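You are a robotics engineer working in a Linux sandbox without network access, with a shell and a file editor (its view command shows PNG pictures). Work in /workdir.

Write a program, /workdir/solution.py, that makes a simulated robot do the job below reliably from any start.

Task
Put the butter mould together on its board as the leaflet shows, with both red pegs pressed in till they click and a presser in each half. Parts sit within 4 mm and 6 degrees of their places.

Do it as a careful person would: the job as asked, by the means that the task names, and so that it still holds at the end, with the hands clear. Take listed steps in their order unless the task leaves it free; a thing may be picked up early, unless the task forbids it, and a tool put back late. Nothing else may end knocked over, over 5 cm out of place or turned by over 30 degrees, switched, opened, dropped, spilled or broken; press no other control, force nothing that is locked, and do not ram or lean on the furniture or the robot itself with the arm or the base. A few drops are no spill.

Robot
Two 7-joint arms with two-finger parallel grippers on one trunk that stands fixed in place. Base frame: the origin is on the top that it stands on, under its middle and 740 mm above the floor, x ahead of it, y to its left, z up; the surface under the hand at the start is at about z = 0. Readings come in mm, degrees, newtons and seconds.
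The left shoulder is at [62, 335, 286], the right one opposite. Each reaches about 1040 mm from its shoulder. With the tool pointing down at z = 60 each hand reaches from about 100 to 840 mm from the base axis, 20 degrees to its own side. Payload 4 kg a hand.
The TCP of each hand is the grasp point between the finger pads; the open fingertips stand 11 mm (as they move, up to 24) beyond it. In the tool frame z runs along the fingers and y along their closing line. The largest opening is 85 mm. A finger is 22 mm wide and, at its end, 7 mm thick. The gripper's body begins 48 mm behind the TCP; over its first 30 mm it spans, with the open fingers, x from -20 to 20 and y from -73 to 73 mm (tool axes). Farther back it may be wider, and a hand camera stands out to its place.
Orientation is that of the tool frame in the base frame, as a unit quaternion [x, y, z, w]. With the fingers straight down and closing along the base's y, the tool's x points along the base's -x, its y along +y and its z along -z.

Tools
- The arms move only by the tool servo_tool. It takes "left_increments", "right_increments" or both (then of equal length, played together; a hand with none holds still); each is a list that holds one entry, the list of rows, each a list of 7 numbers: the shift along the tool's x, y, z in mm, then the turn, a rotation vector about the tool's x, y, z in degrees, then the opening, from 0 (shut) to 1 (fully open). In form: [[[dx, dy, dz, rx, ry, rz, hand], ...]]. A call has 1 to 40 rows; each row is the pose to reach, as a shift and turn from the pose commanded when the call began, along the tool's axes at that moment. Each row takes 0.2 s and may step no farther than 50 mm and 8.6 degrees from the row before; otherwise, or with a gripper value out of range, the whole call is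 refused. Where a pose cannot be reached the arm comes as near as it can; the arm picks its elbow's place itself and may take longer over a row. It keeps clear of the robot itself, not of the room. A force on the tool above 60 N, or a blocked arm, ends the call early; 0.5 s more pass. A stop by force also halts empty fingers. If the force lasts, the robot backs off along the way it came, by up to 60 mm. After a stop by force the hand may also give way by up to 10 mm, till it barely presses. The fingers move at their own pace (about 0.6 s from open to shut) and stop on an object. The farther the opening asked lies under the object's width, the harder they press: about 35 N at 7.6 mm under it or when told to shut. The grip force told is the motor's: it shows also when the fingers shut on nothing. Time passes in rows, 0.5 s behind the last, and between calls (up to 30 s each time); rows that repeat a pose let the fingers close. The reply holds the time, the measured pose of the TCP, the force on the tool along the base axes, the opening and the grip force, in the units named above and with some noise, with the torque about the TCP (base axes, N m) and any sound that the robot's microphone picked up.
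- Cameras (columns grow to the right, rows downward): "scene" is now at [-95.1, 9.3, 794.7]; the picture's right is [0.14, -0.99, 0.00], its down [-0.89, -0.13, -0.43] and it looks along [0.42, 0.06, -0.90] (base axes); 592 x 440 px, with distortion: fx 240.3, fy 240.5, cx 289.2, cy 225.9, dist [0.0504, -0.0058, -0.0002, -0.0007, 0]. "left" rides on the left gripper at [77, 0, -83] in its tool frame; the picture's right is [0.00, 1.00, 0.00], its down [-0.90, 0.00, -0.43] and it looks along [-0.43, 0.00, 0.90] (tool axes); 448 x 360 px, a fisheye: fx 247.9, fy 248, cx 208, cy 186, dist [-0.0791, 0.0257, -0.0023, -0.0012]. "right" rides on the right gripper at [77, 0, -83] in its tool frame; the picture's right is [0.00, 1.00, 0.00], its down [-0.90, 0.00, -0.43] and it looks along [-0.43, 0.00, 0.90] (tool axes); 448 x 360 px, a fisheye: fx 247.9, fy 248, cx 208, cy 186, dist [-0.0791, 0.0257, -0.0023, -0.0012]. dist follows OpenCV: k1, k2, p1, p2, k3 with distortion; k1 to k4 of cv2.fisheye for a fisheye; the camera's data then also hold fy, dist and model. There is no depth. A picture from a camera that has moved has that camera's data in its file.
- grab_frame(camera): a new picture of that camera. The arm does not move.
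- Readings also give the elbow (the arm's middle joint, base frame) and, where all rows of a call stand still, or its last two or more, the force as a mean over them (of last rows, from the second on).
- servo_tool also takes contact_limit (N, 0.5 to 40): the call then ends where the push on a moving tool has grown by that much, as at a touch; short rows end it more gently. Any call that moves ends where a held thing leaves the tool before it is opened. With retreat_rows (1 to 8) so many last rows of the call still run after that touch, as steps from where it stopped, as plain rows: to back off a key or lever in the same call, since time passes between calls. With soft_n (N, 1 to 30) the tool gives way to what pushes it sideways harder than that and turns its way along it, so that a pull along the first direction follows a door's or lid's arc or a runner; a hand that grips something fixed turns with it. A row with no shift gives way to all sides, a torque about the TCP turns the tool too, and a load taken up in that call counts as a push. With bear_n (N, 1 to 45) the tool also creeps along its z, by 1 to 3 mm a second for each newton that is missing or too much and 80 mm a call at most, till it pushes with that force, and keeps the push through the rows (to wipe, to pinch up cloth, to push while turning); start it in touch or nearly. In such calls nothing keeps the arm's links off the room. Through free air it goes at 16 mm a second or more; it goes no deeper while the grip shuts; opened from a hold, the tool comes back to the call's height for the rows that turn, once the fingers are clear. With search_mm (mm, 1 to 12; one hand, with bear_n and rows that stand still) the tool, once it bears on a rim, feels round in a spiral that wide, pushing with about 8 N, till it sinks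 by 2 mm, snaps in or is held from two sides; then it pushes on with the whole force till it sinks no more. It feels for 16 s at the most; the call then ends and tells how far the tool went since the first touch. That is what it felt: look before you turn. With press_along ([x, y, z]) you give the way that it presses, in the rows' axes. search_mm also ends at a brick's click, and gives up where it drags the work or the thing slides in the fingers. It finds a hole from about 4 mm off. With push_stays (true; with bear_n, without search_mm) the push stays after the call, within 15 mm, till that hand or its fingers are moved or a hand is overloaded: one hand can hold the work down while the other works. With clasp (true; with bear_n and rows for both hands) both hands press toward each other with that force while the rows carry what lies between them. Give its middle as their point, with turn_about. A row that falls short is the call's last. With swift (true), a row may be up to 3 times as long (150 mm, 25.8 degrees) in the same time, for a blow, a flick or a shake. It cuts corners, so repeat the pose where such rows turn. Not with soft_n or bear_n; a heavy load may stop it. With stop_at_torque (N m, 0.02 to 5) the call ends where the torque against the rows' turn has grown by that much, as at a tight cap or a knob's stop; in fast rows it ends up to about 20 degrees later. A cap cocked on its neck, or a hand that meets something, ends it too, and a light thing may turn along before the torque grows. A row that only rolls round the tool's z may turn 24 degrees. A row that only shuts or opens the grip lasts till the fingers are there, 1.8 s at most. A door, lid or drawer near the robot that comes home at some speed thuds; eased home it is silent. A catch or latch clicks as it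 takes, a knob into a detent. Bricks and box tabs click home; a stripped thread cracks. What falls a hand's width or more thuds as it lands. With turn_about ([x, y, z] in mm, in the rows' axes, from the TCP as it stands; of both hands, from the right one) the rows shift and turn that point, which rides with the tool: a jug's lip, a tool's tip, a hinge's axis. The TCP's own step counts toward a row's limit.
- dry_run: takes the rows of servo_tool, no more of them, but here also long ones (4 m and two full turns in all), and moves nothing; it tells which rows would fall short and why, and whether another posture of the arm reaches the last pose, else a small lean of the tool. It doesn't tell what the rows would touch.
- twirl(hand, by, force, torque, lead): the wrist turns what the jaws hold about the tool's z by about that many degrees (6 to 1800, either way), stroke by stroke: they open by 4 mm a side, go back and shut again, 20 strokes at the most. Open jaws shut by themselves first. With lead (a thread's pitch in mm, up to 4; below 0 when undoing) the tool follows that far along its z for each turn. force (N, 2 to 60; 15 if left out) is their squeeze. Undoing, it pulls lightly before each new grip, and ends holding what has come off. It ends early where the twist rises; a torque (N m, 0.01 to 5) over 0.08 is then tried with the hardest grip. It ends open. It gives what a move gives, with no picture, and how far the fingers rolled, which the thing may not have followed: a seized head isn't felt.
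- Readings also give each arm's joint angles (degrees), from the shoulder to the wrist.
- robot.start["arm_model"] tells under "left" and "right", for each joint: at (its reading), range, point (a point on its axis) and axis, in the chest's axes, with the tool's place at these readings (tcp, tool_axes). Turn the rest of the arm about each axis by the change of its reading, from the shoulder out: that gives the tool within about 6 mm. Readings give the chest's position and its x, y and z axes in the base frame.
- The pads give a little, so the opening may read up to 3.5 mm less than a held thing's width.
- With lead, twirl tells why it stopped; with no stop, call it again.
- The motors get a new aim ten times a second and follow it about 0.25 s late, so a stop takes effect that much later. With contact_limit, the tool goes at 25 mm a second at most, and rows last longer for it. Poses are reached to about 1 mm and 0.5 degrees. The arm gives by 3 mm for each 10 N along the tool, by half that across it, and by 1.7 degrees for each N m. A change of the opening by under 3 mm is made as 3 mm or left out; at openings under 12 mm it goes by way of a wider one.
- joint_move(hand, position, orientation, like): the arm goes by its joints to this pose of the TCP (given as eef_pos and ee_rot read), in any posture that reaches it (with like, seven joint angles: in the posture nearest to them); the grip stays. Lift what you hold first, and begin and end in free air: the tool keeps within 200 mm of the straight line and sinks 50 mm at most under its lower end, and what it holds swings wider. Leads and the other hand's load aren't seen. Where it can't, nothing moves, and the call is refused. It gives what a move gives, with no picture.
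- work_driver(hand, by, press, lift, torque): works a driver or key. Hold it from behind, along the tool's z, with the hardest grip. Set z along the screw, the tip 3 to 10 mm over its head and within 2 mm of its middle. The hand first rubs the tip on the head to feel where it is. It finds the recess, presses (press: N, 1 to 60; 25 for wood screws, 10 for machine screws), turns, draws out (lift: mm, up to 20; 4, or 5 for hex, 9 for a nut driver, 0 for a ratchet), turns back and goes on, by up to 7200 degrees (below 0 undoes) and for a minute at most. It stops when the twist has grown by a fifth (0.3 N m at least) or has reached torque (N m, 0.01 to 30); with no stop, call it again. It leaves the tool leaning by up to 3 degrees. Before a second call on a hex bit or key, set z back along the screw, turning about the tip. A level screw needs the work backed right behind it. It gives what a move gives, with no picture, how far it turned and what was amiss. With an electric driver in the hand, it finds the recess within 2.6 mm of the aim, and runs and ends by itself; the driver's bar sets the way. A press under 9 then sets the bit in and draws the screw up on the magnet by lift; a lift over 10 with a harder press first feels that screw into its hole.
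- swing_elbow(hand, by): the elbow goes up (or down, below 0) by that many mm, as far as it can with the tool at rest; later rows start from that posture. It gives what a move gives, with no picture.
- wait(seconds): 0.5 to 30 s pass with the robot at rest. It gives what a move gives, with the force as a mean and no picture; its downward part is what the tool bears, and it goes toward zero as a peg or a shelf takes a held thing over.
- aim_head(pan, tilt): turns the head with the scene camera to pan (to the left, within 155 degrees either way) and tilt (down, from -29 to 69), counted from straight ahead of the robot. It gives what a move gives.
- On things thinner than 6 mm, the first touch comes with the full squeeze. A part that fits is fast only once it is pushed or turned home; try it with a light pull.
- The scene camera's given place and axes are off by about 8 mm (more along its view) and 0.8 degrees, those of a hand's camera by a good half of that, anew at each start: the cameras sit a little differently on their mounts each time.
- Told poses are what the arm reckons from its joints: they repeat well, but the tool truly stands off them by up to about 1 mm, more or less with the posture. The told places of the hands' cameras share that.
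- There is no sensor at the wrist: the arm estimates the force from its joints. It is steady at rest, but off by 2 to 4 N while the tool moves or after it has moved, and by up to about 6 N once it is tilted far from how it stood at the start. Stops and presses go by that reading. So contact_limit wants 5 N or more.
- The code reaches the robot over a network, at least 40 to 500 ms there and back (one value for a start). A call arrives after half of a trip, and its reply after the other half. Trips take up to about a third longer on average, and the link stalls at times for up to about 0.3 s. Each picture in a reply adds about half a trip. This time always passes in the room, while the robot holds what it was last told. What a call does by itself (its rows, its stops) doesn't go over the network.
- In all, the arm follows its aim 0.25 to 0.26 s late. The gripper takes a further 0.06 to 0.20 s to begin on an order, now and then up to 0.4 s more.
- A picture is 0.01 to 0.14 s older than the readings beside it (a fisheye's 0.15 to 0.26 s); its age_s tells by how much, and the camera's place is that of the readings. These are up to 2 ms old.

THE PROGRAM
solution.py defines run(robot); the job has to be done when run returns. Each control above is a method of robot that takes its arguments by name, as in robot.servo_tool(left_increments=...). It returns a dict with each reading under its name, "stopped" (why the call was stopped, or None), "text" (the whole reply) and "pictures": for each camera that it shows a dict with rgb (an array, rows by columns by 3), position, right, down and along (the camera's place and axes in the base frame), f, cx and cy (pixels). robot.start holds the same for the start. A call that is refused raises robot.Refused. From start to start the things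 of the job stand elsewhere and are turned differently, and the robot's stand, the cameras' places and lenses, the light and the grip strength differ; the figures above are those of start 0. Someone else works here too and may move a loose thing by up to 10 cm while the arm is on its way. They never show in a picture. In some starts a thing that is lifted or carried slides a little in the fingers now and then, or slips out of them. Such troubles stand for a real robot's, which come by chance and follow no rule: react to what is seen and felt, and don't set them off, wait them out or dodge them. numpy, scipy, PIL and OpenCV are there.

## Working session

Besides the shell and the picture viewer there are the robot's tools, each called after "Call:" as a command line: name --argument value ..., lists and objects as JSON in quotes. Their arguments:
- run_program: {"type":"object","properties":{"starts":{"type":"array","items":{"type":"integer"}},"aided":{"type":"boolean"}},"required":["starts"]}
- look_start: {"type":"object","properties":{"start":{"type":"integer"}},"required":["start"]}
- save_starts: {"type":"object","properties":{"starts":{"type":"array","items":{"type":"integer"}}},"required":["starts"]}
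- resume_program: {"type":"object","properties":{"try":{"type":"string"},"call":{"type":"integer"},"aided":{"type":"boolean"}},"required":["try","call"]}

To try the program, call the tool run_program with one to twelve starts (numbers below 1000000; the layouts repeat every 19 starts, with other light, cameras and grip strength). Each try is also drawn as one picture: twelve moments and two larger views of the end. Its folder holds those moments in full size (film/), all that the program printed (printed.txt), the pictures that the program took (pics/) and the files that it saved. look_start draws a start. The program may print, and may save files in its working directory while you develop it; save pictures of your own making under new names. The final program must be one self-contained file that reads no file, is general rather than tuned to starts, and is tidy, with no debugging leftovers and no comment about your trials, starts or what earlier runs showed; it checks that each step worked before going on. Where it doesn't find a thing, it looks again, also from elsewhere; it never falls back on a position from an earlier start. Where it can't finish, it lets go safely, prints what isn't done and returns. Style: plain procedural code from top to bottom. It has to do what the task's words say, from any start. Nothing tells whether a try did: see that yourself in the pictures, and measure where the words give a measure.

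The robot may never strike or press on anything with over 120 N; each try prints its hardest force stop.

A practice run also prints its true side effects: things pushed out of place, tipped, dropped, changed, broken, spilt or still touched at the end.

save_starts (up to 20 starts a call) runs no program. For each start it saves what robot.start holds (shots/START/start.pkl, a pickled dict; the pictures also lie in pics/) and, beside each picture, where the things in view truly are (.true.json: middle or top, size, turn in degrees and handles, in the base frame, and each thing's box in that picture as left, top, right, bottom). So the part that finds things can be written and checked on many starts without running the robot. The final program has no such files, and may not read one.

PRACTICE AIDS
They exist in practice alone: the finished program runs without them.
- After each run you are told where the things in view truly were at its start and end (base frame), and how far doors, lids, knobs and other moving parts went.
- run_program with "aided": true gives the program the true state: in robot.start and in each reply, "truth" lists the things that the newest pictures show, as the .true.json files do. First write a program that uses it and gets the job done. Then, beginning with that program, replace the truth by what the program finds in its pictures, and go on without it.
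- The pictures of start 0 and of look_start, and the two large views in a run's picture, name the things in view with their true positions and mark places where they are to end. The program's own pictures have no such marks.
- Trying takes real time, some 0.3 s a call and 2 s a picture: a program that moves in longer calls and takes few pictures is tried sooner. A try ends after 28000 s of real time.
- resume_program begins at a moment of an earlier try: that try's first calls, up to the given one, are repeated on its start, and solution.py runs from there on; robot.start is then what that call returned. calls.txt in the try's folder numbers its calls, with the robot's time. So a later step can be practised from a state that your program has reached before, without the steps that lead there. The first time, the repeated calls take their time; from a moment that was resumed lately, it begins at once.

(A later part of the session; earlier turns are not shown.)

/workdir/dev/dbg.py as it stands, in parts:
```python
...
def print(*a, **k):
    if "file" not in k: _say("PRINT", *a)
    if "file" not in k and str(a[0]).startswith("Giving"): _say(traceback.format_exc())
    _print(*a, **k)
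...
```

Call:
run_program --starts '[2000,2001,2002,2003,2004,2005,2006,2007]'

```text
start 2000: the program ran to its end; ended at 613 s after 314 calls; force stops 0; side effects: none; picture: runs/030_start2000/film.png
truly, at the start (base frame, mm): mould board middle [252.0, -68.0, 14.0], turned -40.0 degrees; carved plate middle [485.0, -276.0, 8.0], turned 86.0 degrees; long side board middle [264.0, -345.0, 36.0], turned -53.0 degrees; thick end board middle [389.0, 234.0, 28.0], turned 5.0 degrees; butter presser middle [423.0, -571.0, 34.0], turned 37.0 degrees; long side board middle [306.0, -313.0, 36.0], turned -53.0 degrees; thick end board middle [132.0, 170.0, 28.0], turned 135.0 degrees; butter presser middle [262.0, -704.0, 34.0], turned 112.0 degrees; thin divider middle [223.0, -376.0, 28.0], turned -53.0 degrees; locking peg middle [280.0, -501.0, 50.0], turned -85.0 degrees; locking peg middle [330.0, -497.0, 50.0], turned -85.0 degrees; cream crock middle [620.0, -620.0, 59.0], turned -90.0 degrees; leaflet middle [635.0, -117.0, 133.0], turned -91.0 degrees; peg block middle [305.0, -499.0, 23.0], turned -85.0 degrees; butter crock middle [620.0, 220.0, 59.0], turned -90.0 degrees; draining rack middle [264.0, -345.0, 10.0], turned -53.0 degrees
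truly, at the end (base frame, mm): mould board middle [252.0, -68.0, 14.0], turned -40.0 degrees; long side board middle [231.0, -92.0, 48.0], turned -40.0 degrees; thick end board middle [194.0, -20.0, 48.0], turned 50.0 degrees; butter presser middle [278.0, -90.0, 69.0], turned 140.0 degrees; long side board middle [272.0, -43.0, 48.0], turned -40.0 degrees; thick end board middle [309.0, -116.0, 48.0], turned -130.0 degrees; butter presser middle [225.0, -45.0, 69.0], turned -40.0 degrees; thin divider middle [251.0, -67.0, 55.0], turned 50.0 degrees; locking peg middle [194.0, -19.0, 53.0], turned 27.0 degrees; locking peg middle [309.0, -116.0, 53.0], turned 8.0 degrees; draining rack middle [264.0, -345.0, 10.0], turned -53.0 degrees; butter crock middle [620.0, 220.0, 59.0], turned -90.0 degrees
The mould is together.

start 2001: the program ran to its end; ended at 637 s after 321 calls; force stops 0; side effects: none; picture: runs/030_start2001/film.png
truly, at the start (base frame, mm): mould board middle [222.0, 225.0, 14.0], turned -91.0 degrees; carved plate middle [203.0, 23.0, 8.0], turned -35.0 degrees; long side board middle [236.0, -182.0, 36.0], turned -73.0 degrees; thick end board middle [377.0, 329.0, 28.0], turned -6.0 degrees; butter presser middle [287.0, -441.0, 34.0], turned -118.0 degrees; long side board middle [286.0, -167.0, 36.0], turned -73.0 degrees; thick end board middle [323.0, 489.0, 28.0], turned 124.0 degrees; butter presser middle [381.0, -252.0, 34.0], turned -3.0 degrees; thin divider middle [186.0, -197.0, 28.0], turned -73.0 degrees; locking peg middle [143.0, -358.0, 50.0], turned -95.0 degrees; locking peg middle [193.0, -363.0, 50.0], turned -95.0 degrees; leaflet middle [581.0, -84.0, 133.0], turned -93.0 degrees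; cream crock middle [570.0, -420.0, 59.0], turned -90.0 degrees; draining rack middle [236.0, -182.0, 10.0], turned -73.0 degrees; butter crock middle [570.0, 420.0, 59.0], turned -90.0 degrees; peg block middle [168.0, -361.0, 23.0], turned -95.0 degrees
truly, at the end (base frame, mm): mould board middle [222.0, 225.0, 14.0], turned -91.0 degrees; long side board middle [190.0, 226.0, 48.0], turned 89.0 degrees; thick end board middle [221.0, 150.0, 48.0], turned -1.0 degrees; butter presser middle [222.0, 260.0, 69.0], turned 88.0 degrees; long side board middle [254.0, 224.0, 48.0], turned -91.0 degrees; thick end board middle [223.0, 300.0, 48.0], turned 179.0 degrees; butter presser middle [222.0, 190.0, 69.0], turned 89.0 degrees; thin divider middle [223.0, 225.0, 55.0], turned -1.0 degrees; locking peg middle [224.0, 300.0, 53.0], turned -100.0 degrees; locking peg middle [221.0, 150.0, 53.0], turned 173.0 degrees; draining rack middle [236.0, -182.0, 10.0], turned -73.0 degrees; peg block middle [168.0, -361.0, 23.0], turned -96.0 degrees; leaflet middle [581.0, -84.0, 133.0], turned -93.0 degrees
The mould is together.

start 2002: the program ran to its end; ended at 700 s after 326 calls; force stops 0; side effects: none; picture: runs/030_start2002/film.png
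truly, at the start (base frame, mm): mould board middle [222.0, 1.0, 14.0], turned -75.0 degrees; carved plate middle [391.0, 0.0, 8.0], turned 118.0 degrees; long side board middle [320.0, -304.0, 36.0], turned -59.0 degrees; thick end board middle [307.0, 192.0, 28.0], turned -145.0 degrees; butter presser middle [231.0, -616.0, 34.0], turned -89.0 degrees; long side board middle [365.0, -277.0, 36.0], turned -59.0 degrees; thick end board middle [319.0, 315.0, 28.0], turned 75.0 degrees; butter presser middle [422.0, -476.0, 34.0], turned 65.0 degrees; thin divider middle [275.0, -330.0, 28.0], turned -59.0 degrees; locking peg middle [201.0, -493.0, 50.0], turned -65.0 degrees; locking peg middle [246.0, -472.0, 50.0], turned -65.0 degrees; leaflet middle [601.0, -166.0, 133.0], turned -92.0 degrees; cream crock middle [570.0, -570.0, 59.0], turned -90.0 degrees; peg block middle [223.0, -483.0, 23.0], turned -65.0 degrees; draining rack middle [320.0, -304.0, 10.0], turned -59.0 degrees; butter crock middle [570.0, 270.0, 59.0], turned -90.0 degrees
truly, at the end (base frame, mm): mould board middle [222.0, 1.0, 14.0], turned -75.0 degrees; long side board middle [191.0, -7.0, 48.0], turned -75.0 degrees; thick end board middle [241.0, -72.0, 48.0], turned -165.0 degrees; butter presser middle [230.0, -32.0, 69.0], turned 105.0 degrees; long side board middle [253.0, 9.0, 48.0], turned -75.0 degrees; thick end board middle [202.0, 73.0, 48.0], turned -165.0 degrees; butter presser middle [213.0, 34.0, 69.0], turned 105.0 degrees; thin divider middle [222.0, 1.0, 55.0], turned 15.0 degrees; locking peg middle [202.0, 73.0, 53.0], turned 32.0 degrees; locking peg middle [241.0, -72.0, 53.0], turned 4.0 degrees; draining rack middle [319.0, -305.0, 10.0], turned -60.0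 degrees; peg block middle [223.0, -483.0, 23.0], turned -65.0 degrees; leaflet middle [601.0, -166.0, 133.0], turned -92.0 degrees; cream crock middle [570.0, -570.0, 59.0], turned -90.0 degrees
The mould is together.

start 2003: the program ran to its end; ended at 707 s after 347 calls; force stops 0; side effects: none; picture: runs/030_start2003/film.png
truly, at the start (base frame, mm): mould board middle [185.0, 58.0, 14.0], turned 64.0 degrees; carved plate middle [387.0, -31.0, 8.0], turned 129.0 degrees; long side board middle [214.0, -287.0, 36.0], turned -98.0 degrees; thick end board middle [381.0, 233.0, 28.0], turned 26.0 degrees; butter presser middle [481.0, -552.0, 34.0], turned 166.0 degrees; long side board middle [265.0, -294.0, 36.0], turned -98.0 degrees; thick end board middle [374.0, 408.0, 28.0], turned 88.0 degrees; butter presser middle [364.0, -271.0, 34.0], turned -54.0 degrees; thin divider middle [162.0, -280.0, 28.0], turned -98.0 degrees; locking peg middle [281.0, -438.0, 50.0], turned -100.0 degrees; locking peg middle [330.0, -447.0, 50.0], turned -100.0 degrees; cream crock middle [620.0, -520.0, 59.0], turned -90.0 degrees; leaflet middle [624.0, -25.0, 133.0], turned -91.0 degrees; peg block middle [305.0, -443.0, 23.0], turned -100.0 degrees; draining rack middle [214.0, -287.0, 10.0], turned -98.0 degrees
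truly, at the end (base frame, mm): mould board middle [185.0, 59.0, 14.0], turned 64.0 degrees; long side board middle [215.0, 45.0, 48.0], turned -116.0 degrees; thick end board middle [153.0, -9.0, 48.0], turned -26.0 degrees; butter presser middle [171.0, 28.0, 69.0], turned -115.0 degrees; long side board middle [157.0, 72.0, 48.0], turned 64.0 degrees; thick end board middle [218.0, 126.0, 48.0], turned -26.0 degrees; butter presser middle [201.0, 89.0, 69.0], turned 64.0 degrees; thin divider middle [186.0, 58.0, 55.0], turned 154.0 degrees; locking peg middle [218.0, 126.0, 53.0], turned -11.0 degrees; locking peg middle [153.0, -9.0, 53.0], turned -8.0 degrees; peg block middle [306.0, -443.0, 23.0], turned -100.0 degrees; draining rack middle [214.0, -287.0, 10.0], turned -98.0 degrees; leaflet middle [624.0, -25.0, 133.0], turned -91.0 degrees; cream crock middle [620.0, -520.0, 59.0], turned -90.0 degrees
The mould is together.

start 2004: the program ran to its end; ended at 781 s after 422 calls; force stops 0; side effects: none; picture: runs/030_start2004/film.png
truly, at the start (base frame, mm): mould board middle [268.0, 284.0, 14.0], turned -101.0 degrees; carved plate middle [435.0, 302.0, 8.0], turned -96.0 degrees; long side board middle [410.0, -97.0, 36.0], turned -118.0 degrees; thick end board middle [426.0, 512.0, 28.0], turned -39.0 degrees; butter presser middle [275.0, -285.0, 34.0], turned -130.0 degrees; long side board middle [456.0, -121.0, 36.0], turned -118.0 degrees; thick end board middle [197.0, 490.0, 28.0], turned -88.0 degrees; butter presser middle [442.0, -450.0, 34.0], turned 135.0 degrees; thin divider middle [364.0, -73.0, 28.0], turned -118.0 degrees; locking peg middle [189.0, -161.0, 50.0], turned -110.0 degrees; locking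 peg middle [236.0, -178.0, 50.0], turned -110.0 degrees; draining rack middle [410.0, -97.0, 10.0], turned -118.0 degrees; leaflet middle [644.0, 118.0, 133.0], turned -89.0 degrees; peg block middle [213.0, -169.0, 23.0], turned -110.0 degrees; cream crock middle [620.0, -320.0, 59.0], turned -90.0 degrees; butter crock middle [620.0, 520.0, 59.0], turned -90.0 degrees
truly, at the end (base frame, mm): mould board middle [267.0, 284.0, 14.0], turned -102.0 degrees; long side board middle [299.0, 278.0, 48.0], turned -101.0 degrees; thick end board middle [253.0, 211.0, 48.0], turned -12.0 degrees; butter presser middle [275.0, 320.0, 69.0], turned 78.0 degrees; long side board middle [236.0, 291.0, 48.0], turned 79.0 degrees; thick end board middle [283.0, 358.0, 48.0], turned 168.0 degrees; butter presser middle [261.0, 250.0, 69.0], turned -102.0 degrees; thin divider middle [267.0, 284.0, 55.0], turned -12.0 degrees; locking peg middle [282.0, 358.0, 53.0], turned 3.0 degrees; locking peg middle [252.0, 210.0, 53.0], turned -58.0 degrees; peg block middle [213.0, -169.0, 23.0], turned -110.0 degrees; butter crock middle [620.0, 520.0, 59.0], turned -90.0 degrees; draining rack middle [410.0, -97.0, 10.0], turned -118.0 degrees
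Trouble: the side doesn't go in.
Trouble: the side doesn't go in.
Trouble: the right arm didn't get there (stopped in row 5 (right hand): the held thing left the tool).
The mould is together.

start 2005: the program ran to its end; ended at 665 s after 349 calls; force stops 0; side effects: none; picture: runs/030_start2005/film.png
truly, at the start (base frame, mm): mould board middle [224.0, 250.0, 14.0], turned -83.0 degrees; carved plate middle [396.0, 76.0, 8.0], turned 89.0 degrees; long side board middle [257.0, -107.0, 36.0], turned -62.0 degrees; thick end board middle [157.0, 471.0, 28.0], turned -67.0 degrees; butter presser middle [254.0, -401.0, 34.0], turned -161.0 degrees; long side board middle [303.0, -83.0, 36.0], turned -62.0 degrees; thick end board middle [314.0, 503.0, 28.0], turned 133.0 degrees; butter presser middle [404.0, -101.0, 34.0], turned -100.0 degrees; thin divider middle [211.0, -131.0, 28.0], turned -62.0 degrees; locking peg middle [159.0, -284.0, 50.0], turned -56.0 degrees; locking peg middle [201.0, -256.0, 50.0], turned -56.0 degrees; leaflet middle [579.0, 107.0, 133.0], turned -90.0 degrees; cream crock middle [570.0, -320.0, 59.0], turned -90.0 degrees; draining rack middle [257.0, -107.0, 10.0], turned -62.0 degrees; peg block middle [180.0, -270.0, 23.0], turned -56.0 degrees
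truly, at the end (base frame, mm): mould board middle [224.0, 250.0, 14.0], turned -83.0 degrees; long side board middle [192.0, 246.0, 48.0], turned -83.0 degrees; thick end board middle [215.0, 325.0, 48.0], turned -173.0 degrees; butter presser middle [221.0, 284.0, 69.0], turned 97.0 degrees; long side board middle [256.0, 254.0, 48.0], turned -83.0 degrees; thick end board middle [233.0, 175.0, 48.0], turned -173.0 degrees; butter presser middle [228.0, 216.0, 69.0], turned -83.0 degrees; thin divider middle [224.0, 250.0, 55.0], turned -173.0 degrees; locking peg middle [215.0, 325.0, 54.0], turned -77.0 degrees; locking peg middle [233.0, 176.0, 53.0], turned -128.0 degrees; draining rack middle [256.0, -107.0, 10.0], turned -63.0 degrees; peg block middle [180.0, -270.0, 23.0], turned -55.0 degrees; butter crock middle [570.0, 520.0, 59.0], turned -90.0 degrees; leaflet middle [579.0, 107.0, 133.0], turned -90.0 degrees
Trouble: the part is no longer in the fingers.
Trouble: the end isn't seen in its seat.
The mould is together.

start 2006: the program ran to its end; ended at 658 s after 328 calls; force stops 0; side effects: none; picture: runs/030_start2006/film.png
truly, at the start (base frame, mm): mould board middle [278.0, 250.0, 14.0], turned 170.0 degrees; carved plate middle [406.0, 527.0, 8.0], turned 71.0 degrees; long side board middle [217.0, -16.0, 36.0], turned -56.0 degrees; thick end board middle [292.0, 406.0, 28.0], turned -27.0 degrees; butter presser middle [278.0, -289.0, 34.0], turned -174.0 degrees; long side board middle [260.0, 13.0, 36.0], turned -56.0 degrees; thick end board middle [277.0, 544.0, 28.0], turned -14.0 degrees; butter presser middle [468.0, -55.0, 34.0], turned -14.0 degrees; thin divider middle [174.0, -44.0, 28.0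], turned -56.0 degrees; locking peg middle [152.0, -200.0, 50.0], turned -72.0 degrees; locking peg middle [199.0, -184.0, 50.0], turned -72.0 degrees; leaflet middle [602.0, 233.0, 133.0], turned -93.0 degrees; draining rack middle [217.0, -16.0, 10.0], turned -56.0 degrees; butter crock middle [620.0, 520.0, 59.0], turned -90.0 degrees; peg block middle [175.0, -192.0, 23.0], turned -72.0 degrees
truly, at the end (base frame, mm): mould board middle [279.0, 250.0, 14.0], turned 170.0 degrees; long side board middle [274.0, 219.0, 48.0], turned -11.0 degrees; thick end board middle [205.0, 264.0, 48.0], turned -100.0 degrees; butter presser middle [245.0, 257.0, 69.0], turned 170.0 degrees; long side board middle [285.0, 282.0, 48.0], turned -10.0 degrees; thick end board middle [353.0, 237.0, 48.0], turned -100.0 degrees; butter presser middle [313.0, 245.0, 69.0], turned -10.0 degrees; thin divider middle [280.0, 250.0, 55.0], turned 80.0 degrees; locking peg middle [352.0, 237.0, 53.0], turned 6.0 degrees; locking peg middle [205.0, 264.0, 53.0], turned -144.0 degrees; peg block middle [175.0, -192.0, 23.0], turned -73.0 degrees; draining rack middle [216.0, -16.0, 10.0], turned -57.0 degrees; leaflet middle [602.0, 233.0, 133.0], turned -93.0 degrees
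Trouble: the plate has been moved.
The mould is together.

start 2007: the program ran to its end; ended at 601 s after 339 calls; force stops 0; side effects: none; picture: runs/030_start2007/film.png
truly, at the start (base frame, mm): mould board middle [196.0, 135.0, 14.0], turned -115.0 degrees; carved plate middle [425.0, 59.0, 8.0], turned -25.0 degrees; long side board middle [379.0, -251.0, 36.0], turned -85.0 degrees; thick end board middle [430.0, 261.0, 28.0], turned 66.0 degrees; butter presser middle [379.0, -532.0, 34.0], turned 129.0 degrees; long side board middle [430.0, -246.0, 36.0], turned -85.0 degrees; thick end board middle [370.0, 363.0, 28.0], turned 20.0 degrees; butter presser middle [109.0, -189.0, 34.0], turned -168.0 degrees; thin divider middle [327.0, -256.0, 28.0], turned -85.0 degrees; locking peg middle [231.0, -435.0, 50.0], turned -72.0 degrees; locking peg middle [278.0, -420.0, 50.0], turned -72.0 degrees; cream crock middle [620.0, -520.0, 59.0], turned -90.0 degrees; draining rack middle [379.0, -251.0, 10.0], turned -85.0 degrees; peg block middle [255.0, -428.0, 23.0], turned -72.0 degrees; leaflet middle [635.0, -98.0, 133.0], turned -86.0 degrees
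truly, at the end (base frame, mm): mould board middle [196.0, 135.0, 14.0], turned -115.0 degrees; long side board middle [225.0, 122.0, 48.0], turned 66.0 degrees; thick end board middle [165.0, 67.0, 48.0], turned -24.0 degrees; butter presser middle [182.0, 103.0, 69.0], turned -115.0 degrees; long side board middle [167.0, 148.0, 48.0], turned 66.0 degrees; thick end board middle [227.0, 203.0, 48.0], turned -24.0 degrees; butter presser middle [211.0, 166.0, 69.0], turned 66.0 degrees; thin divider middle [196.0, 135.0, 55.0], turned 156.0 degrees; locking peg middle [227.0, 203.0, 53.0], turned 22.0 degrees; locking peg middle [165.0, 67.0, 53.0], turned 22.0 degrees; peg block middle [254.0, -428.0, 23.0], turned -72.0 degrees; draining rack middle [379.0, -251.0, 10.0], turned -85.0 degrees; butter crock middle [620.0, 320.0, 59.0], turned -90.0 degrees; cream crock middle [620.0, -520.0, 59.0], turned -90.0 degrees
Trouble: the plate has been moved.
The mould is together.
```

Call:
run_program --starts '[2008,2009,2010,2011,2012,2013,2014,2015,2016,2017,2018]'

```text
start 2008: the program ran to its end; ended at 841 s after 406 calls; force stops 0; side effects: none; picture: runs/031_start2008/film.png
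truly, at the start (base frame, mm): mould board middle [223.0, -43.0, 14.0], turned -86.0 degrees; carved plate middle [309.0, 206.0, 8.0], turned -131.0 degrees; long side board middle [271.0, -409.0, 36.0], turned -72.0 degrees; thick end board middle [29.0, 160.0, 28.0], turned 166.0 degrees; butter presser middle [257.0, -590.0, 34.0], turned -87.0 degrees; long side board middle [321.0, -393.0, 36.0], turned -72.0 degrees; thick end board middle [151.0, 253.0, 28.0], turned -92.0 degrees; butter presser middle [185.0, -225.0, 34.0], turned -147.0 degrees; thin divider middle [222.0, -425.0, 28.0], turned -72.0 degrees; locking peg middle [70.0, -579.0, 50.0], turned -73.0 degrees; locking peg middle [117.0, -564.0, 50.0], turned -73.0 degrees; cream crock middle [520.0, -620.0, 59.0], turned -90.0 degrees; leaflet middle [518.0, -175.0, 133.0], turned -87.0 degrees; butter crock middle [520.0, 220.0, 59.0], turned -90.0 degrees; draining rack middle [271.0, -409.0, 10.0], turned -72.0 degrees; peg block middle [93.0, -571.0, 23.0], turned -73.0 degrees
truly, at the end (base frame, mm): mould board middle [224.0, -44.0, 14.0], turned -86.0 degrees; carved plate middle [224.0, -43.0, 28.0], turned -86.0 degrees; long side board middle [192.0, -46.0, 48.0], turned 94.0 degrees; thick end board middle [229.0, -119.0, 48.0], turned -176.0 degrees; butter presser middle [222.0, -9.0, 69.0], turned 94.0 degrees; long side board middle [256.0, -41.0, 48.0], turned -86.0 degrees; thick end board middle [219.0, 31.0, 48.0], turned 4.0 degrees; butter presser middle [226.0, -78.0, 69.0], turned -86.0 degrees; thin divider middle [224.0, -43.0, 55.0], turned 4.0 degrees; locking peg middle [219.0, 31.0, 53.0], turned -41.0 degrees; locking peg middle [229.0, -119.0, 53.0],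 turned 80.0 degrees; leaflet middle [518.0, -175.0, 133.0], turned -87.0 degrees; butter crock middle [520.0, 220.0, 59.0], turned -90.0 degrees; draining rack middle [269.0, -410.0, 10.0], turned -72.0 degrees
Trouble: the side doesn't go in.
Trouble: the right arm didn't get there (stopped in row 11 (right hand): the held thing left the tool).
The mould is together.

start 2009: the program ran to its end; ended at 600 s after 333 calls; force stops 0; side effects: none; picture: runs/031_start2009/film.png
truly, at the start (base frame, mm): mould board middle [178.0, 97.0, 14.0], turned -89.0 degrees; carved plate middle [422.0, 192.0, 8.0], turned 29.0 degrees; long side board middle [164.0, -176.0, 36.0], turned -88.0 degrees; thick end board middle [353.0, 316.0, 28.0], turned -49.0 degrees; butter presser middle [299.0, -467.0, 34.0], turned 51.0 degrees; long side board middle [216.0, -174.0, 36.0], turned -88.0 degrees; thick end board middle [260.0, 430.0, 28.0], turned 130.0 degrees; butter presser middle [326.0, -58.0, 34.0], turned -140.0 degrees; thin divider middle [112.0, -177.0, 28.0], turned -88.0 degrees; locking peg middle [151.0, -460.0, 50.0], turned -129.0 degrees; locking peg middle [190.0, -492.0, 50.0], turned -129.0 degrees; cream crock middle [520.0, -520.0, 59.0], turned -90.0 degrees; leaflet middle [529.0, -100.0, 133.0], turned -90.0 degrees; peg block middle [171.0, -476.0, 23.0], turned -129.0 degrees; draining rack middle [164.0, -176.0, 10.0], turned -88.0 degrees
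truly, at the end (base frame, mm): mould board middle [178.0, 99.0, 14.0], turned -88.0 degrees; long side board middle [146.0, 98.0, 48.0], turned 92.0 degrees; thick end board middle [181.0, 24.0, 48.0], turned -178.0 degrees; butter presser middle [178.0, 134.0, 69.0], turned 92.0 degrees; long side board middle [211.0, 100.0, 48.0], turned -88.0 degrees; thick end board middle [176.0, 174.0, 48.0], turned -178.0 degrees; butter presser middle [181.0, 64.0, 69.0], turned -88.0 degrees; thin divider middle [178.0, 100.0, 55.0], turned -178.0 degrees; locking peg middle [176.0, 175.0, 53.0], turned -41.0 degrees; locking peg middle [181.0, 24.0, 53.0], turned -11.0 degrees; draining rack middle [164.0, -176.0, 10.0], turned -88.0 degrees; leaflet middle [529.0, -100.0, 133.0], turned -90.0 degrees; peg block middle [170.0, -477.0, 23.0], turned -129.0 degrees
Trouble: the plate has been moved.
The mould is together.

start 2010: the program ran to its end; ended at 638 s after 336 calls; force stops 0; side effects: none; picture: runs/031_start2010/film.png
truly, at the start (base frame, mm): mould board middle [245.0, 247.0, 14.0], turned -87.0 degrees; carved plate middle [310.0, 489.0, 8.0], turned -126.0 degrees; long side board middle [184.0, -3.0, 36.0], turned -79.0 degrees; thick end board middle [74.0, 438.0, 28.0], turned 54.0 degrees; butter presser middle [141.0, -222.0, 34.0], turned 51.0 degrees; long side board middle [235.0, 8.0, 36.0], turned -79.0 degrees; thick end board middle [175.0, 604.0, 28.0], turned -61.0 degrees; butter presser middle [461.0, -237.0, 34.0], turned -70.0 degrees; thin divider middle [133.0, -13.0, 28.0], turned -79.0 degrees; locking peg middle [293.0, -207.0, 50.0], turned -61.0 degrees; locking peg middle [337.0, -182.0,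 50.0], turned -61.0 degrees; cream crock middle [570.0, -270.0, 59.0], turned -90.0 degrees; leaflet middle [587.0, 266.0, 133.0], turned -89.0 degrees; butter crock middle [570.0, 570.0, 59.0], turned -90.0 degrees; peg block middle [315.0, -195.0, 23.0], turned -61.0 degrees
truly, at the end (base frame, mm): mould board middle [245.0, 247.0, 14.0], turned -87.0 degrees; long side board middle [277.0, 248.0, 48.0], turned -87.0 degrees; thick end board middle [241.0, 322.0, 48.0], turned 3.0 degrees; butter presser middle [243.0, 281.0, 69.0], turned 93.0 degrees; long side board middle [213.0, 245.0, 48.0], turned -87.0 degrees; thick end board middle [249.0, 172.0, 48.0], turned -177.0 degrees; butter presser middle [247.0, 213.0, 69.0], turned -87.0 degrees; thin divider middle [245.0, 247.0, 55.0], turned 3.0 degrees; locking peg middle [241.0, 322.0, 53.0], turned 92.0 degrees; locking peg middle [248.0, 172.0, 54.0], turned -28.0 degrees; leaflet middle [587.0, 266.0, 133.0], turned -89.0 degrees; peg block middle [315.0, -195.0, 23.0], turned -61.0 degrees; butter crock middle [570.0, 570.0, 59.0], turned -90.0 degrees; cream crock middle [570.0, -270.0, 59.0], turned -90.0 degrees
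The mould is together.

start 2011: the program ran to its end; ended at 832 s after 455 calls; force stops 0; side effects: none; picture: runs/031_start2011/film.png
truly, at the start (base frame, mm): mould board middle [218.0, 201.0, 14.0], turned -1.0 degrees; carved plate middle [331.0, -3.0, 8.0], turned -106.0 degrees; long side board middle [276.0, -195.0, 36.0], turned -98.0 degrees; thick end board middle [146.0, 442.0, 28.0], turned 120.0 degrees; butter presser middle [214.0, -461.0, 34.0], turned -110.0 degrees; long side board middle [327.0, -202.0, 36.0], turned -98.0 degrees; thick end board middle [325.0, 374.0, 28.0], turned 89.0 degrees; butter presser middle [545.0, -287.0, 34.0], turned -98.0 degrees; thin divider middle [224.0, -187.0, 28.0], turned -98.0 degrees; locking peg middle [268.0, -349.0, 50.0], turned -96.0 degrees; locking peg middle [317.0, -354.0, 50.0], turned -96.0 degrees; leaflet middle [607.0, 80.0, 133.0], turned -102.0 degrees; cream crock middle [620.0, -420.0, 59.0], turned -90.0 degrees; peg block middle [293.0, -352.0, 23.0], turned -96.0 degrees; butter crock middle [620.0, 420.0, 59.0], turned -90.0 degrees; draining rack middle [276.0, -195.0, 10.0], turned -98.0 degrees
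truly, at the end (base frame, mm): mould board middle [219.0, 201.0, 14.0], turned -1.0 degrees; long side board middle [220.0, 233.0, 48.0], turned 179.0 degrees; thick end board middle [294.0, 201.0, 48.0], turned -91.0 degrees; butter presser middle [255.0, 200.0, 69.0], turned -1.0 degrees; long side board middle [219.0, 169.0, 48.0], turned 179.0 degrees; thick end board middle [144.0, 202.0, 48.0], turned 90.0 degrees; butter presser middle [185.0, 202.0, 69.0], turned -1.0 degrees; thin divider middle [220.0, 202.0, 55.0], turned 90.0 degrees; locking peg middle [294.0, 200.0, 53.0], turned -130.0 degrees; locking peg middle [144.0, 202.0, 54.0], turned -15.0 degrees; draining rack middle [275.0, -195.0, 10.0], turned -98.0 degrees; peg block middle [291.0, -352.0, 23.0], turned -96.0 degrees; leaflet middle [607.0, 80.0, 133.0], turned -102.0 degrees; butter crock middle [620.0, 420.0, 59.0], turned -90.0 degrees
Trouble: the side doesn't go in.
Trouble: the side doesn't go in.
Trouble: the right arm didn't get there (stopped in row 7 (right hand): the held thing left the tool).
The mould is together.

start 2012: the program ran to its end; ended at 765 s after 409 calls; force stops 0; side effects: none; picture: runs/031_start2012/film.png
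truly, at the start (base frame, mm): mould board middle [193.0, 133.0, 14.0], turned 84.0 degrees; carved plate middle [368.0, 73.0, 8.0], turned -88.0 degrees; long side board middle [171.0, -158.0, 36.0], turned -65.0 degrees; thick end board middle [255.0, 388.0, 28.0], turned 27.0 degrees; butter presser middle [361.0, -173.0, 34.0], turned -130.0 degrees; long side board middle [218.0, -136.0, 36.0], turned -65.0 degrees; thick end board middle [200.0, 535.0, 28.0], turned -50.0 degrees; butter presser middle [262.0, -480.0, 34.0], turned 81.0 degrees; thin divider middle [124.0, -180.0, 28.0], turned -65.0 degrees; locking peg middle [192.0, -354.0, 50.0], turned -75.0 degrees; locking peg middle [241.0, -341.0, 50.0], turned -75.0 degrees; leaflet middle [584.0, 21.0, 133.0], turned -89.0 degrees; cream crock middle [570.0, -370.0, 59.0], turned -90.0 degrees; peg block middle [217.0, -347.0, 23.0], turned -75.0 degrees; butter crock middle [570.0, 470.0, 59.0], turned -90.0 degrees; draining rack middle [171.0, -158.0, 10.0], turned -65.0 degrees
truly, at the end (base frame, mm): mould board middle [194.0, 135.0, 14.0], turned 84.0 degrees; carved plate middle [194.0, 135.0, 28.0], turned -96.0 degrees; long side board middle [226.0, 132.0, 48.0], turned -96.0 degrees; thick end board middle [186.0, 60.0, 48.0], turned -6.0 degrees; butter presser middle [191.0, 100.0, 69.0], turned 84.0 degrees; long side board middle [162.0, 139.0, 48.0], turned 84.0 degrees; thick end board middle [202.0, 210.0, 48.0], turned 174.0 degrees; butter presser middle [198.0, 170.0, 69.0], turned -96.0 degrees; thin divider middle [194.0, 135.0, 55.0], turned 174.0 degrees; locking peg middle [202.0, 210.0, 53.0], turned -141.0 degrees; locking peg middle [186.0, 61.0, 53.0], turned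 -171.0 degrees; peg block middle [216.0, -347.0, 23.0], turned -75.0 degrees; leaflet middle [584.0, 21.0, 133.0], turned -89.0 degrees
Trouble: the left arm didn't get there (stopped in row 5 (left hand): the held thing left the tool).
Trouble: the right arm didn't get there (stopped in row 4 (right hand): the held thing left the tool).
The mould is together.

start 2013: the program ran to its end; ended at 693 s after 361 calls; force stops 0; side effects: none; picture: runs/031_start2013/film.png
truly, at the start (base frame, mm): mould board middle [156.0, 125.0, 14.0], turned -88.0 degrees; carved plate middle [337.0, 116.0, 8.0], turned -48.0 degrees; long side board middle [127.0, -151.0, 36.0], turned -81.0 degrees; thick end board middle [401.0, 296.0, 28.0], turned -63.0 degrees; butter presser middle [318.0, -146.0, 34.0], turned -35.0 degrees; long side board middle [179.0, -143.0, 36.0], turned -81.0 degrees; thick end board middle [295.0, 352.0, 28.0], turned -177.0 degrees; butter presser middle [383.0, -360.0, 34.0], turned 128.0 degrees; thin divider middle [76.0, -158.0, 28.0], turned -81.0 degrees; locking peg middle [244.0, -363.0, 50.0], turned -101.0 degrees; locking peg middle [293.0, -373.0, 50.0], turned -101.0 degrees; leaflet middle [535.0, -39.0, 133.0], turned -96.0 degrees; cream crock middle [520.0, -420.0, 59.0], turned -90.0 degrees; peg block middle [268.0, -368.0, 23.0], turned -101.0 degrees; draining rack middle [127.0, -151.0, 10.0], turned -81.0 degrees
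truly, at the end (base frame, mm): mould board middle [156.0, 129.0, 14.0], turned -88.0 degrees; long side board middle [124.0, 128.0, 48.0], turned 92.0 degrees; thick end board middle [159.0, 54.0, 48.0], turned -178.0 degrees; butter presser middle [158.0, 94.0, 69.0], turned 92.0 degrees; long side board middle [188.0, 131.0, 48.0], turned -88.0 degrees; thick end board middle [153.0, 204.0, 48.0], turned 2.0 degrees; butter presser middle [154.0, 163.0, 69.0], turned -88.0 degrees; thin divider middle [156.0, 129.0, 55.0], turned -178.0 degrees; locking peg middle [153.0, 204.0, 53.0], turned -72.0 degrees; locking peg middle [158.0, 54.0, 53.0], turned -12.0 degrees; peg block middle [269.0, -368.0, 23.0], turned -101.0 degrees; draining rack middle [127.0, -151.0, 10.0], turned -82.0 degrees; leaflet middle [535.0, -39.0, 133.0], turned -96.0 degrees; cream crock middle [520.0, -420.0, 59.0], turned -90.0 degrees
The mould is together.

start 2014: the program ran to its end; ended at 646 s after 340 calls; force stops 0; side effects: none; picture: runs/031_start2014/film.png
truly, at the start (base frame, mm): mould board middle [184.0, 118.0, 14.0], turned 82.0 degrees; carved plate middle [357.0, 173.0, 8.0], turned 123.0 degrees; long side board middle [429.0, -217.0, 36.0], turned -98.0 degrees; thick end board middle [354.0, 314.0, 28.0], turned -107.0 degrees; butter presser middle [158.0, -141.0, 34.0], turned 140.0 degrees; long side board middle [481.0, -224.0, 36.0], turned -98.0 degrees; thick end board middle [175.0, 372.0, 28.0], turned 98.0 degrees; butter presser middle [460.0, -399.0, 34.0], turned 17.0 degrees; thin divider middle [378.0, -209.0, 28.0], turned -98.0 degrees; locking peg middle [235.0, -348.0, 50.0], turned -87.0 degrees; locking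 peg middle [285.0, -345.0, 50.0], turned -87.0 degrees; draining rack middle [429.0, -217.0, 10.0], turned -98.0 degrees; cream crock middle [620.0, -420.0, 59.0], turned -90.0 degrees; leaflet middle [637.0, 24.0, 133.0], turned -89.0 degrees; peg block middle [260.0, -347.0, 23.0], turned -87.0 degrees; butter crock middle [620.0, 420.0, 59.0], turned -90.0 degrees
truly, at the end (base frame, mm): mould board middle [184.0, 118.0, 14.0], turned 82.0 degrees; long side board middle [152.0, 122.0, 48.0], turned 82.0 degrees; thick end board middle [173.0, 43.0, 48.0], turned 172.0 degrees; butter presser middle [189.0, 151.0, 69.0], turned 82.0 degrees; long side board middle [216.0, 113.0, 48.0], turned 82.0 degrees; thick end board middle [194.0, 192.0, 48.0], turned -8.0 degrees; butter presser middle [179.0, 83.0, 69.0], turned -98.0 degrees; thin divider middle [183.0, 117.0, 55.0], turned -8.0 degrees; locking peg middle [194.0, 192.0, 53.0], turned 146.0 degrees; locking peg middle [174.0, 43.0, 53.0], turned 146.0 degrees; peg block middle [260.0, -346.0, 23.0], turned -87.0 degrees; draining rack middle [428.0, -217.0, 10.0], turned -99.0 degrees; cream crock middle [620.0, -420.0, 59.0], turned -90.0 degrees; leaflet middle [637.0, 24.0, 133.0], turned -89.0 degrees
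The mould is together.

start 2015: the program ran to its end; ended at 801 s after 421 calls; force stops 0; side effects: none; picture: runs/031_start2015/film.png
truly, at the start (base frame, mm): mould board middle [303.0, 385.0, 14.0], turned 173.0 degrees; carved plate middle [470.0, 160.0, 8.0], turned 62.0 degrees; long side board middle [173.0, 147.0, 36.0], turned -129.0 degrees; thick end board middle [632.0, 444.0, 28.0], turned 14.0 degrees; butter presser middle [40.0, 213.0, 34.0], turned -169.0 degrees; long side board middle [213.0, 114.0, 36.0], turned -129.0 degrees; thick end board middle [528.0, 266.0, 28.0], turned -33.0 degrees; butter presser middle [-11.0, -157.0, 34.0], turned -53.0 degrees; thin divider middle [132.0, 179.0, 28.0], turned -129.0 degrees; locking peg middle [138.0, -52.0, 50.0], turned -149.0 degrees; locking peg middle [164.0, -95.0, 50.0], turned -149.0 degrees; leaflet middle [584.0, -32.0, 133.0], turned -140.0 degrees; peg block middle [151.0, -73.0, 23.0], turned -149.0 degrees; draining rack middle [173.0, 147.0, 10.0], turned -129.0 degrees
truly, at the end (base frame, mm): mould board middle [303.0, 385.0, 14.0], turned 173.0 degrees; long side board middle [300.0, 353.0, 48.0], turned -7.0 degrees; thick end board middle [229.0, 395.0, 48.0], turned -97.0 degrees; butter presser middle [269.0, 389.0, 69.0], turned -7.0 degrees; long side board middle [308.0, 417.0, 48.0], turned -7.0 degrees; thick end board middle [378.0, 375.0, 48.0], turned 83.0 degrees; butter presser middle [338.0, 381.0, 69.0], turned -7.0 degrees; thin divider middle [304.0, 385.0, 55.0], turned 83.0 degrees; locking peg middle [229.0, 395.0, 53.0], turned -37.0 degrees; locking peg middle [378.0, 376.0, 53.0], turned -55.0 degrees; leaflet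 middle [584.0, -32.0, 133.0], turned -140.0 degrees; draining rack middle [173.0, 147.0, 10.0], turned -129.0 degrees; peg block middle [151.0, -73.0, 23.0], turned -148.0 degrees
Trouble: the left arm didn't get there (stopped in row 7 (left hand): the held thing left the tool).
Trouble: the right arm didn't get there (stopped in row 13 (right hand): the held thing left the tool).
Trouble: it found no way there; nothing moved.
Trouble: it found no way there; nothing moved.
The mould is together.

start 2016: the program ran to its end; ended at 646 s after 326 calls; force stops 0; side effects: none; picture: runs/031_start2016/film.png
truly, at the start (base frame, mm): mould board middle [177.0, 97.0, 14.0], turned -83.0 degrees; carved plate middle [343.0, -4.0, 8.0], turned -141.0 degrees; long side board middle [144.0, -167.0, 36.0], turned -104.0 degrees; thick end board middle [348.0, 407.0, 28.0], turned -6.0 degrees; butter presser middle [338.0, -246.0, 34.0], turned -162.0 degrees; long side board middle [194.0, -179.0, 36.0], turned -104.0 degrees; thick end board middle [366.0, 298.0, 28.0], turned 66.0 degrees; butter presser middle [305.0, -514.0, 34.0], turned 26.0 degrees; thin divider middle [93.0, -154.0, 28.0], turned -104.0 degrees; locking peg middle [216.0, -396.0, 50.0], turned -69.0 degrees; locking peg middle [262.0, -378.0, 50.0], turned -69.0 degrees; leaflet middle [600.0, 20.0, 133.0], turned -89.0 degrees; peg block middle [239.0, -387.0, 23.0], turned -69.0 degrees; cream crock middle [570.0, -420.0, 59.0], turned -90.0 degrees; draining rack middle [144.0, -167.0, 10.0], turned -104.0 degrees; butter crock middle [570.0, 420.0, 59.0], turned -90.0 degrees
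truly, at the end (base frame, mm): mould board middle [177.0, 97.0, 14.0], turned -83.0 degrees; long side board middle [208.0, 100.0, 48.0], turned 97.0 degrees; thick end board middle [167.0, 171.0, 48.0], turned 7.0 degrees; butter presser middle [181.0, 62.0, 69.0], turned -83.0 degrees; long side board middle [144.0, 92.0, 48.0], turned -83.0 degrees; thick end board middle [185.0, 22.0, 48.0], turned 7.0 degrees; butter presser middle [171.0, 129.0, 69.0], turned 97.0 degrees; thin divider middle [176.0, 96.0, 55.0], turned -173.0 degrees; locking peg middle [168.0, 171.0, 53.0], turned 146.0 degrees; locking peg middle [186.0, 22.0, 53.0], turned -6.0 degrees; draining rack middle [144.0, -167.0, 10.0], turned -104.0 degrees; peg block middle [239.0, -387.0, 23.0], turned -69.0 degrees; leaflet middle [600.0, 20.0, 133.0], turned -89.0 degrees
The mould is together.

start 2017: the program ran to its end; ended at 788 s after 385 calls; force stops 0; side effects: none; picture: runs/031_start2017/film.png
truly, at the start (base frame, mm): mould board middle [226.0, 210.0, 14.0], turned -101.0 degrees; carved plate middle [394.0, 27.0, 8.0], turned 48.0 degrees; long side board middle [260.0, -229.0, 36.0], turned -59.0 degrees; thick end board middle [410.0, 247.0, 28.0], turned -20.0 degrees; butter presser middle [416.0, -229.0, 34.0], turned -12.0 degrees; long side board middle [305.0, -202.0, 36.0], turned -59.0 degrees; thick end board middle [249.0, 455.0, 28.0], turned -175.0 degrees; butter presser middle [215.0, -419.0, 34.0], turned -81.0 degrees; thin divider middle [216.0, -256.0, 28.0], turned -59.0 degrees; locking peg middle [281.0, -403.0, 50.0], turned -92.0 degrees; locking peg middle [331.0, -404.0, 50.0], turned -92.0 degrees; leaflet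 middle [581.0, 21.0, 133.0], turned -91.0 degrees; cream crock middle [570.0, -470.0, 59.0], turned -90.0 degrees; draining rack middle [260.0, -229.0, 10.0], turned -59.0 degrees; peg block middle [306.0, -404.0, 23.0], turned -92.0 degrees; butter crock middle [570.0, 370.0, 59.0], turned -90.0 degrees
truly, at the end (base frame, mm): mould board middle [226.0, 210.0, 14.0], turned -101.0 degrees; long side board middle [195.0, 216.0, 48.0], turned 79.0 degrees; thick end board middle [212.0, 137.0, 48.0], turned -11.0 degrees; butter presser middle [220.0, 176.0, 69.0], turned 79.0 degrees; long side board middle [258.0, 204.0, 48.0], turned 79.0 degrees; thick end board middle [240.0, 284.0, 48.0], turned 169.0 degrees; butter presser middle [232.0, 245.0, 69.0], turned -101.0 degrees; thin divider middle [226.0, 210.0, 55.0], turned 169.0 degrees; locking peg middle [211.0, 136.0, 53.0], turned 77.0 degrees; locking peg middle [241.0, 283.0, 53.0], turned 35.0 degrees; draining rack middle [260.0, -229.0, 10.0], turned -59.0 degrees; peg block middle [306.0, -404.0, 23.0], turned -92.0 degrees; leaflet middle [581.0, 21.0, 133.0], turned -91.0 degrees
Trouble: the right arm didn't get there (stopped in row 10 (right hand): the held thing left the tool).
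The mould is together.

start 2018: the program ran to its end; ended at 669 s after 345 calls; force stops 0; side effects: none; picture: runs/031_start2018/film.png
truly, at the start (base frame, mm): mould board middle [206.0, 155.0, 14.0], turned -80.0 degrees; carved plate middle [352.0, -31.0, 8.0], turned 101.0 degrees; long side board middle [205.0, -192.0, 36.0], turned -88.0 degrees; thick end board middle [334.0, 238.0, 28.0], turned -97.0 degrees; butter presser middle [315.0, -529.0, 34.0], turned 174.0 degrees; long side board middle [257.0, -190.0, 36.0], turned -88.0 degrees; thick end board middle [309.0, 432.0, 28.0], turned -44.0 degrees; butter presser middle [421.0, -296.0, 34.0], turned 120.0 degrees; thin divider middle [153.0, -194.0, 28.0], turned -88.0 degrees; locking peg middle [302.0, -431.0, 50.0], turned -63.0 degrees; locking peg middle [347.0, -409.0, 50.0], turned -63.0 degrees; cream crock middle [570.0, -470.0, 59.0], turned -90.0 degrees; leaflet middle [571.0, -23.0, 133.0], turned -92.0 degrees; peg block middle [324.0, -420.0, 23.0], turned -63.0 degrees; butter crock middle [570.0, 370.0, 59.0], turned -90.0 degrees; draining rack middle [205.0, -192.0, 10.0], turned -88.0 degrees
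truly, at the end (base frame, mm): mould board middle [206.0, 153.0, 14.0], turned -80.0 degrees; long side board middle [174.0, 147.0, 48.0], turned -80.0 degrees; thick end board middle [219.0, 79.0, 48.0], turned 10.0 degrees; butter presser middle [200.0, 187.0, 69.0], turned -80.0 degrees; long side board middle [238.0, 158.0, 48.0], turned 100.0 degrees; thick end board middle [193.0, 227.0, 48.0], turned 10.0 degrees; butter presser middle [212.0, 119.0, 69.0], turned 100.0 degrees; thin divider middle [206.0, 153.0, 55.0], turned -170.0 degrees; locking peg middle [193.0, 227.0, 53.0], turned 34.0 degrees; locking peg middle [219.0, 79.0, 53.0], turned 5.0 degrees; draining rack middle [206.0, -192.0, 10.0], turned -88.0 degrees; peg block middle [325.0, -419.0, 23.0], turned -63.0 degrees; leaflet middle [571.0, -23.0, 133.0], turned -92.0 degrees
Trouble: the presser has been moved.
The mould is together.
```

```bash
awk '{print int($2/1024)}' /tmp/mem.log | sort -n | head -3; wc -l /tmp/mem.log
```

```text
0
1 /tmp/mem.log
```

```bash
cd /workdir && md5sum solution.py && wc -l solution.py && python3 -c "import ast;ast.parse(open('solution.py').read());print('parses')" && grep -nE "open\(|truth|pickle|imwrite|\.save\(|np\.load" solution.py | head
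```

```text
be9a1cb1e632220e3b2e28b3686362cc  solution.py
1988 solution.py
parses
```

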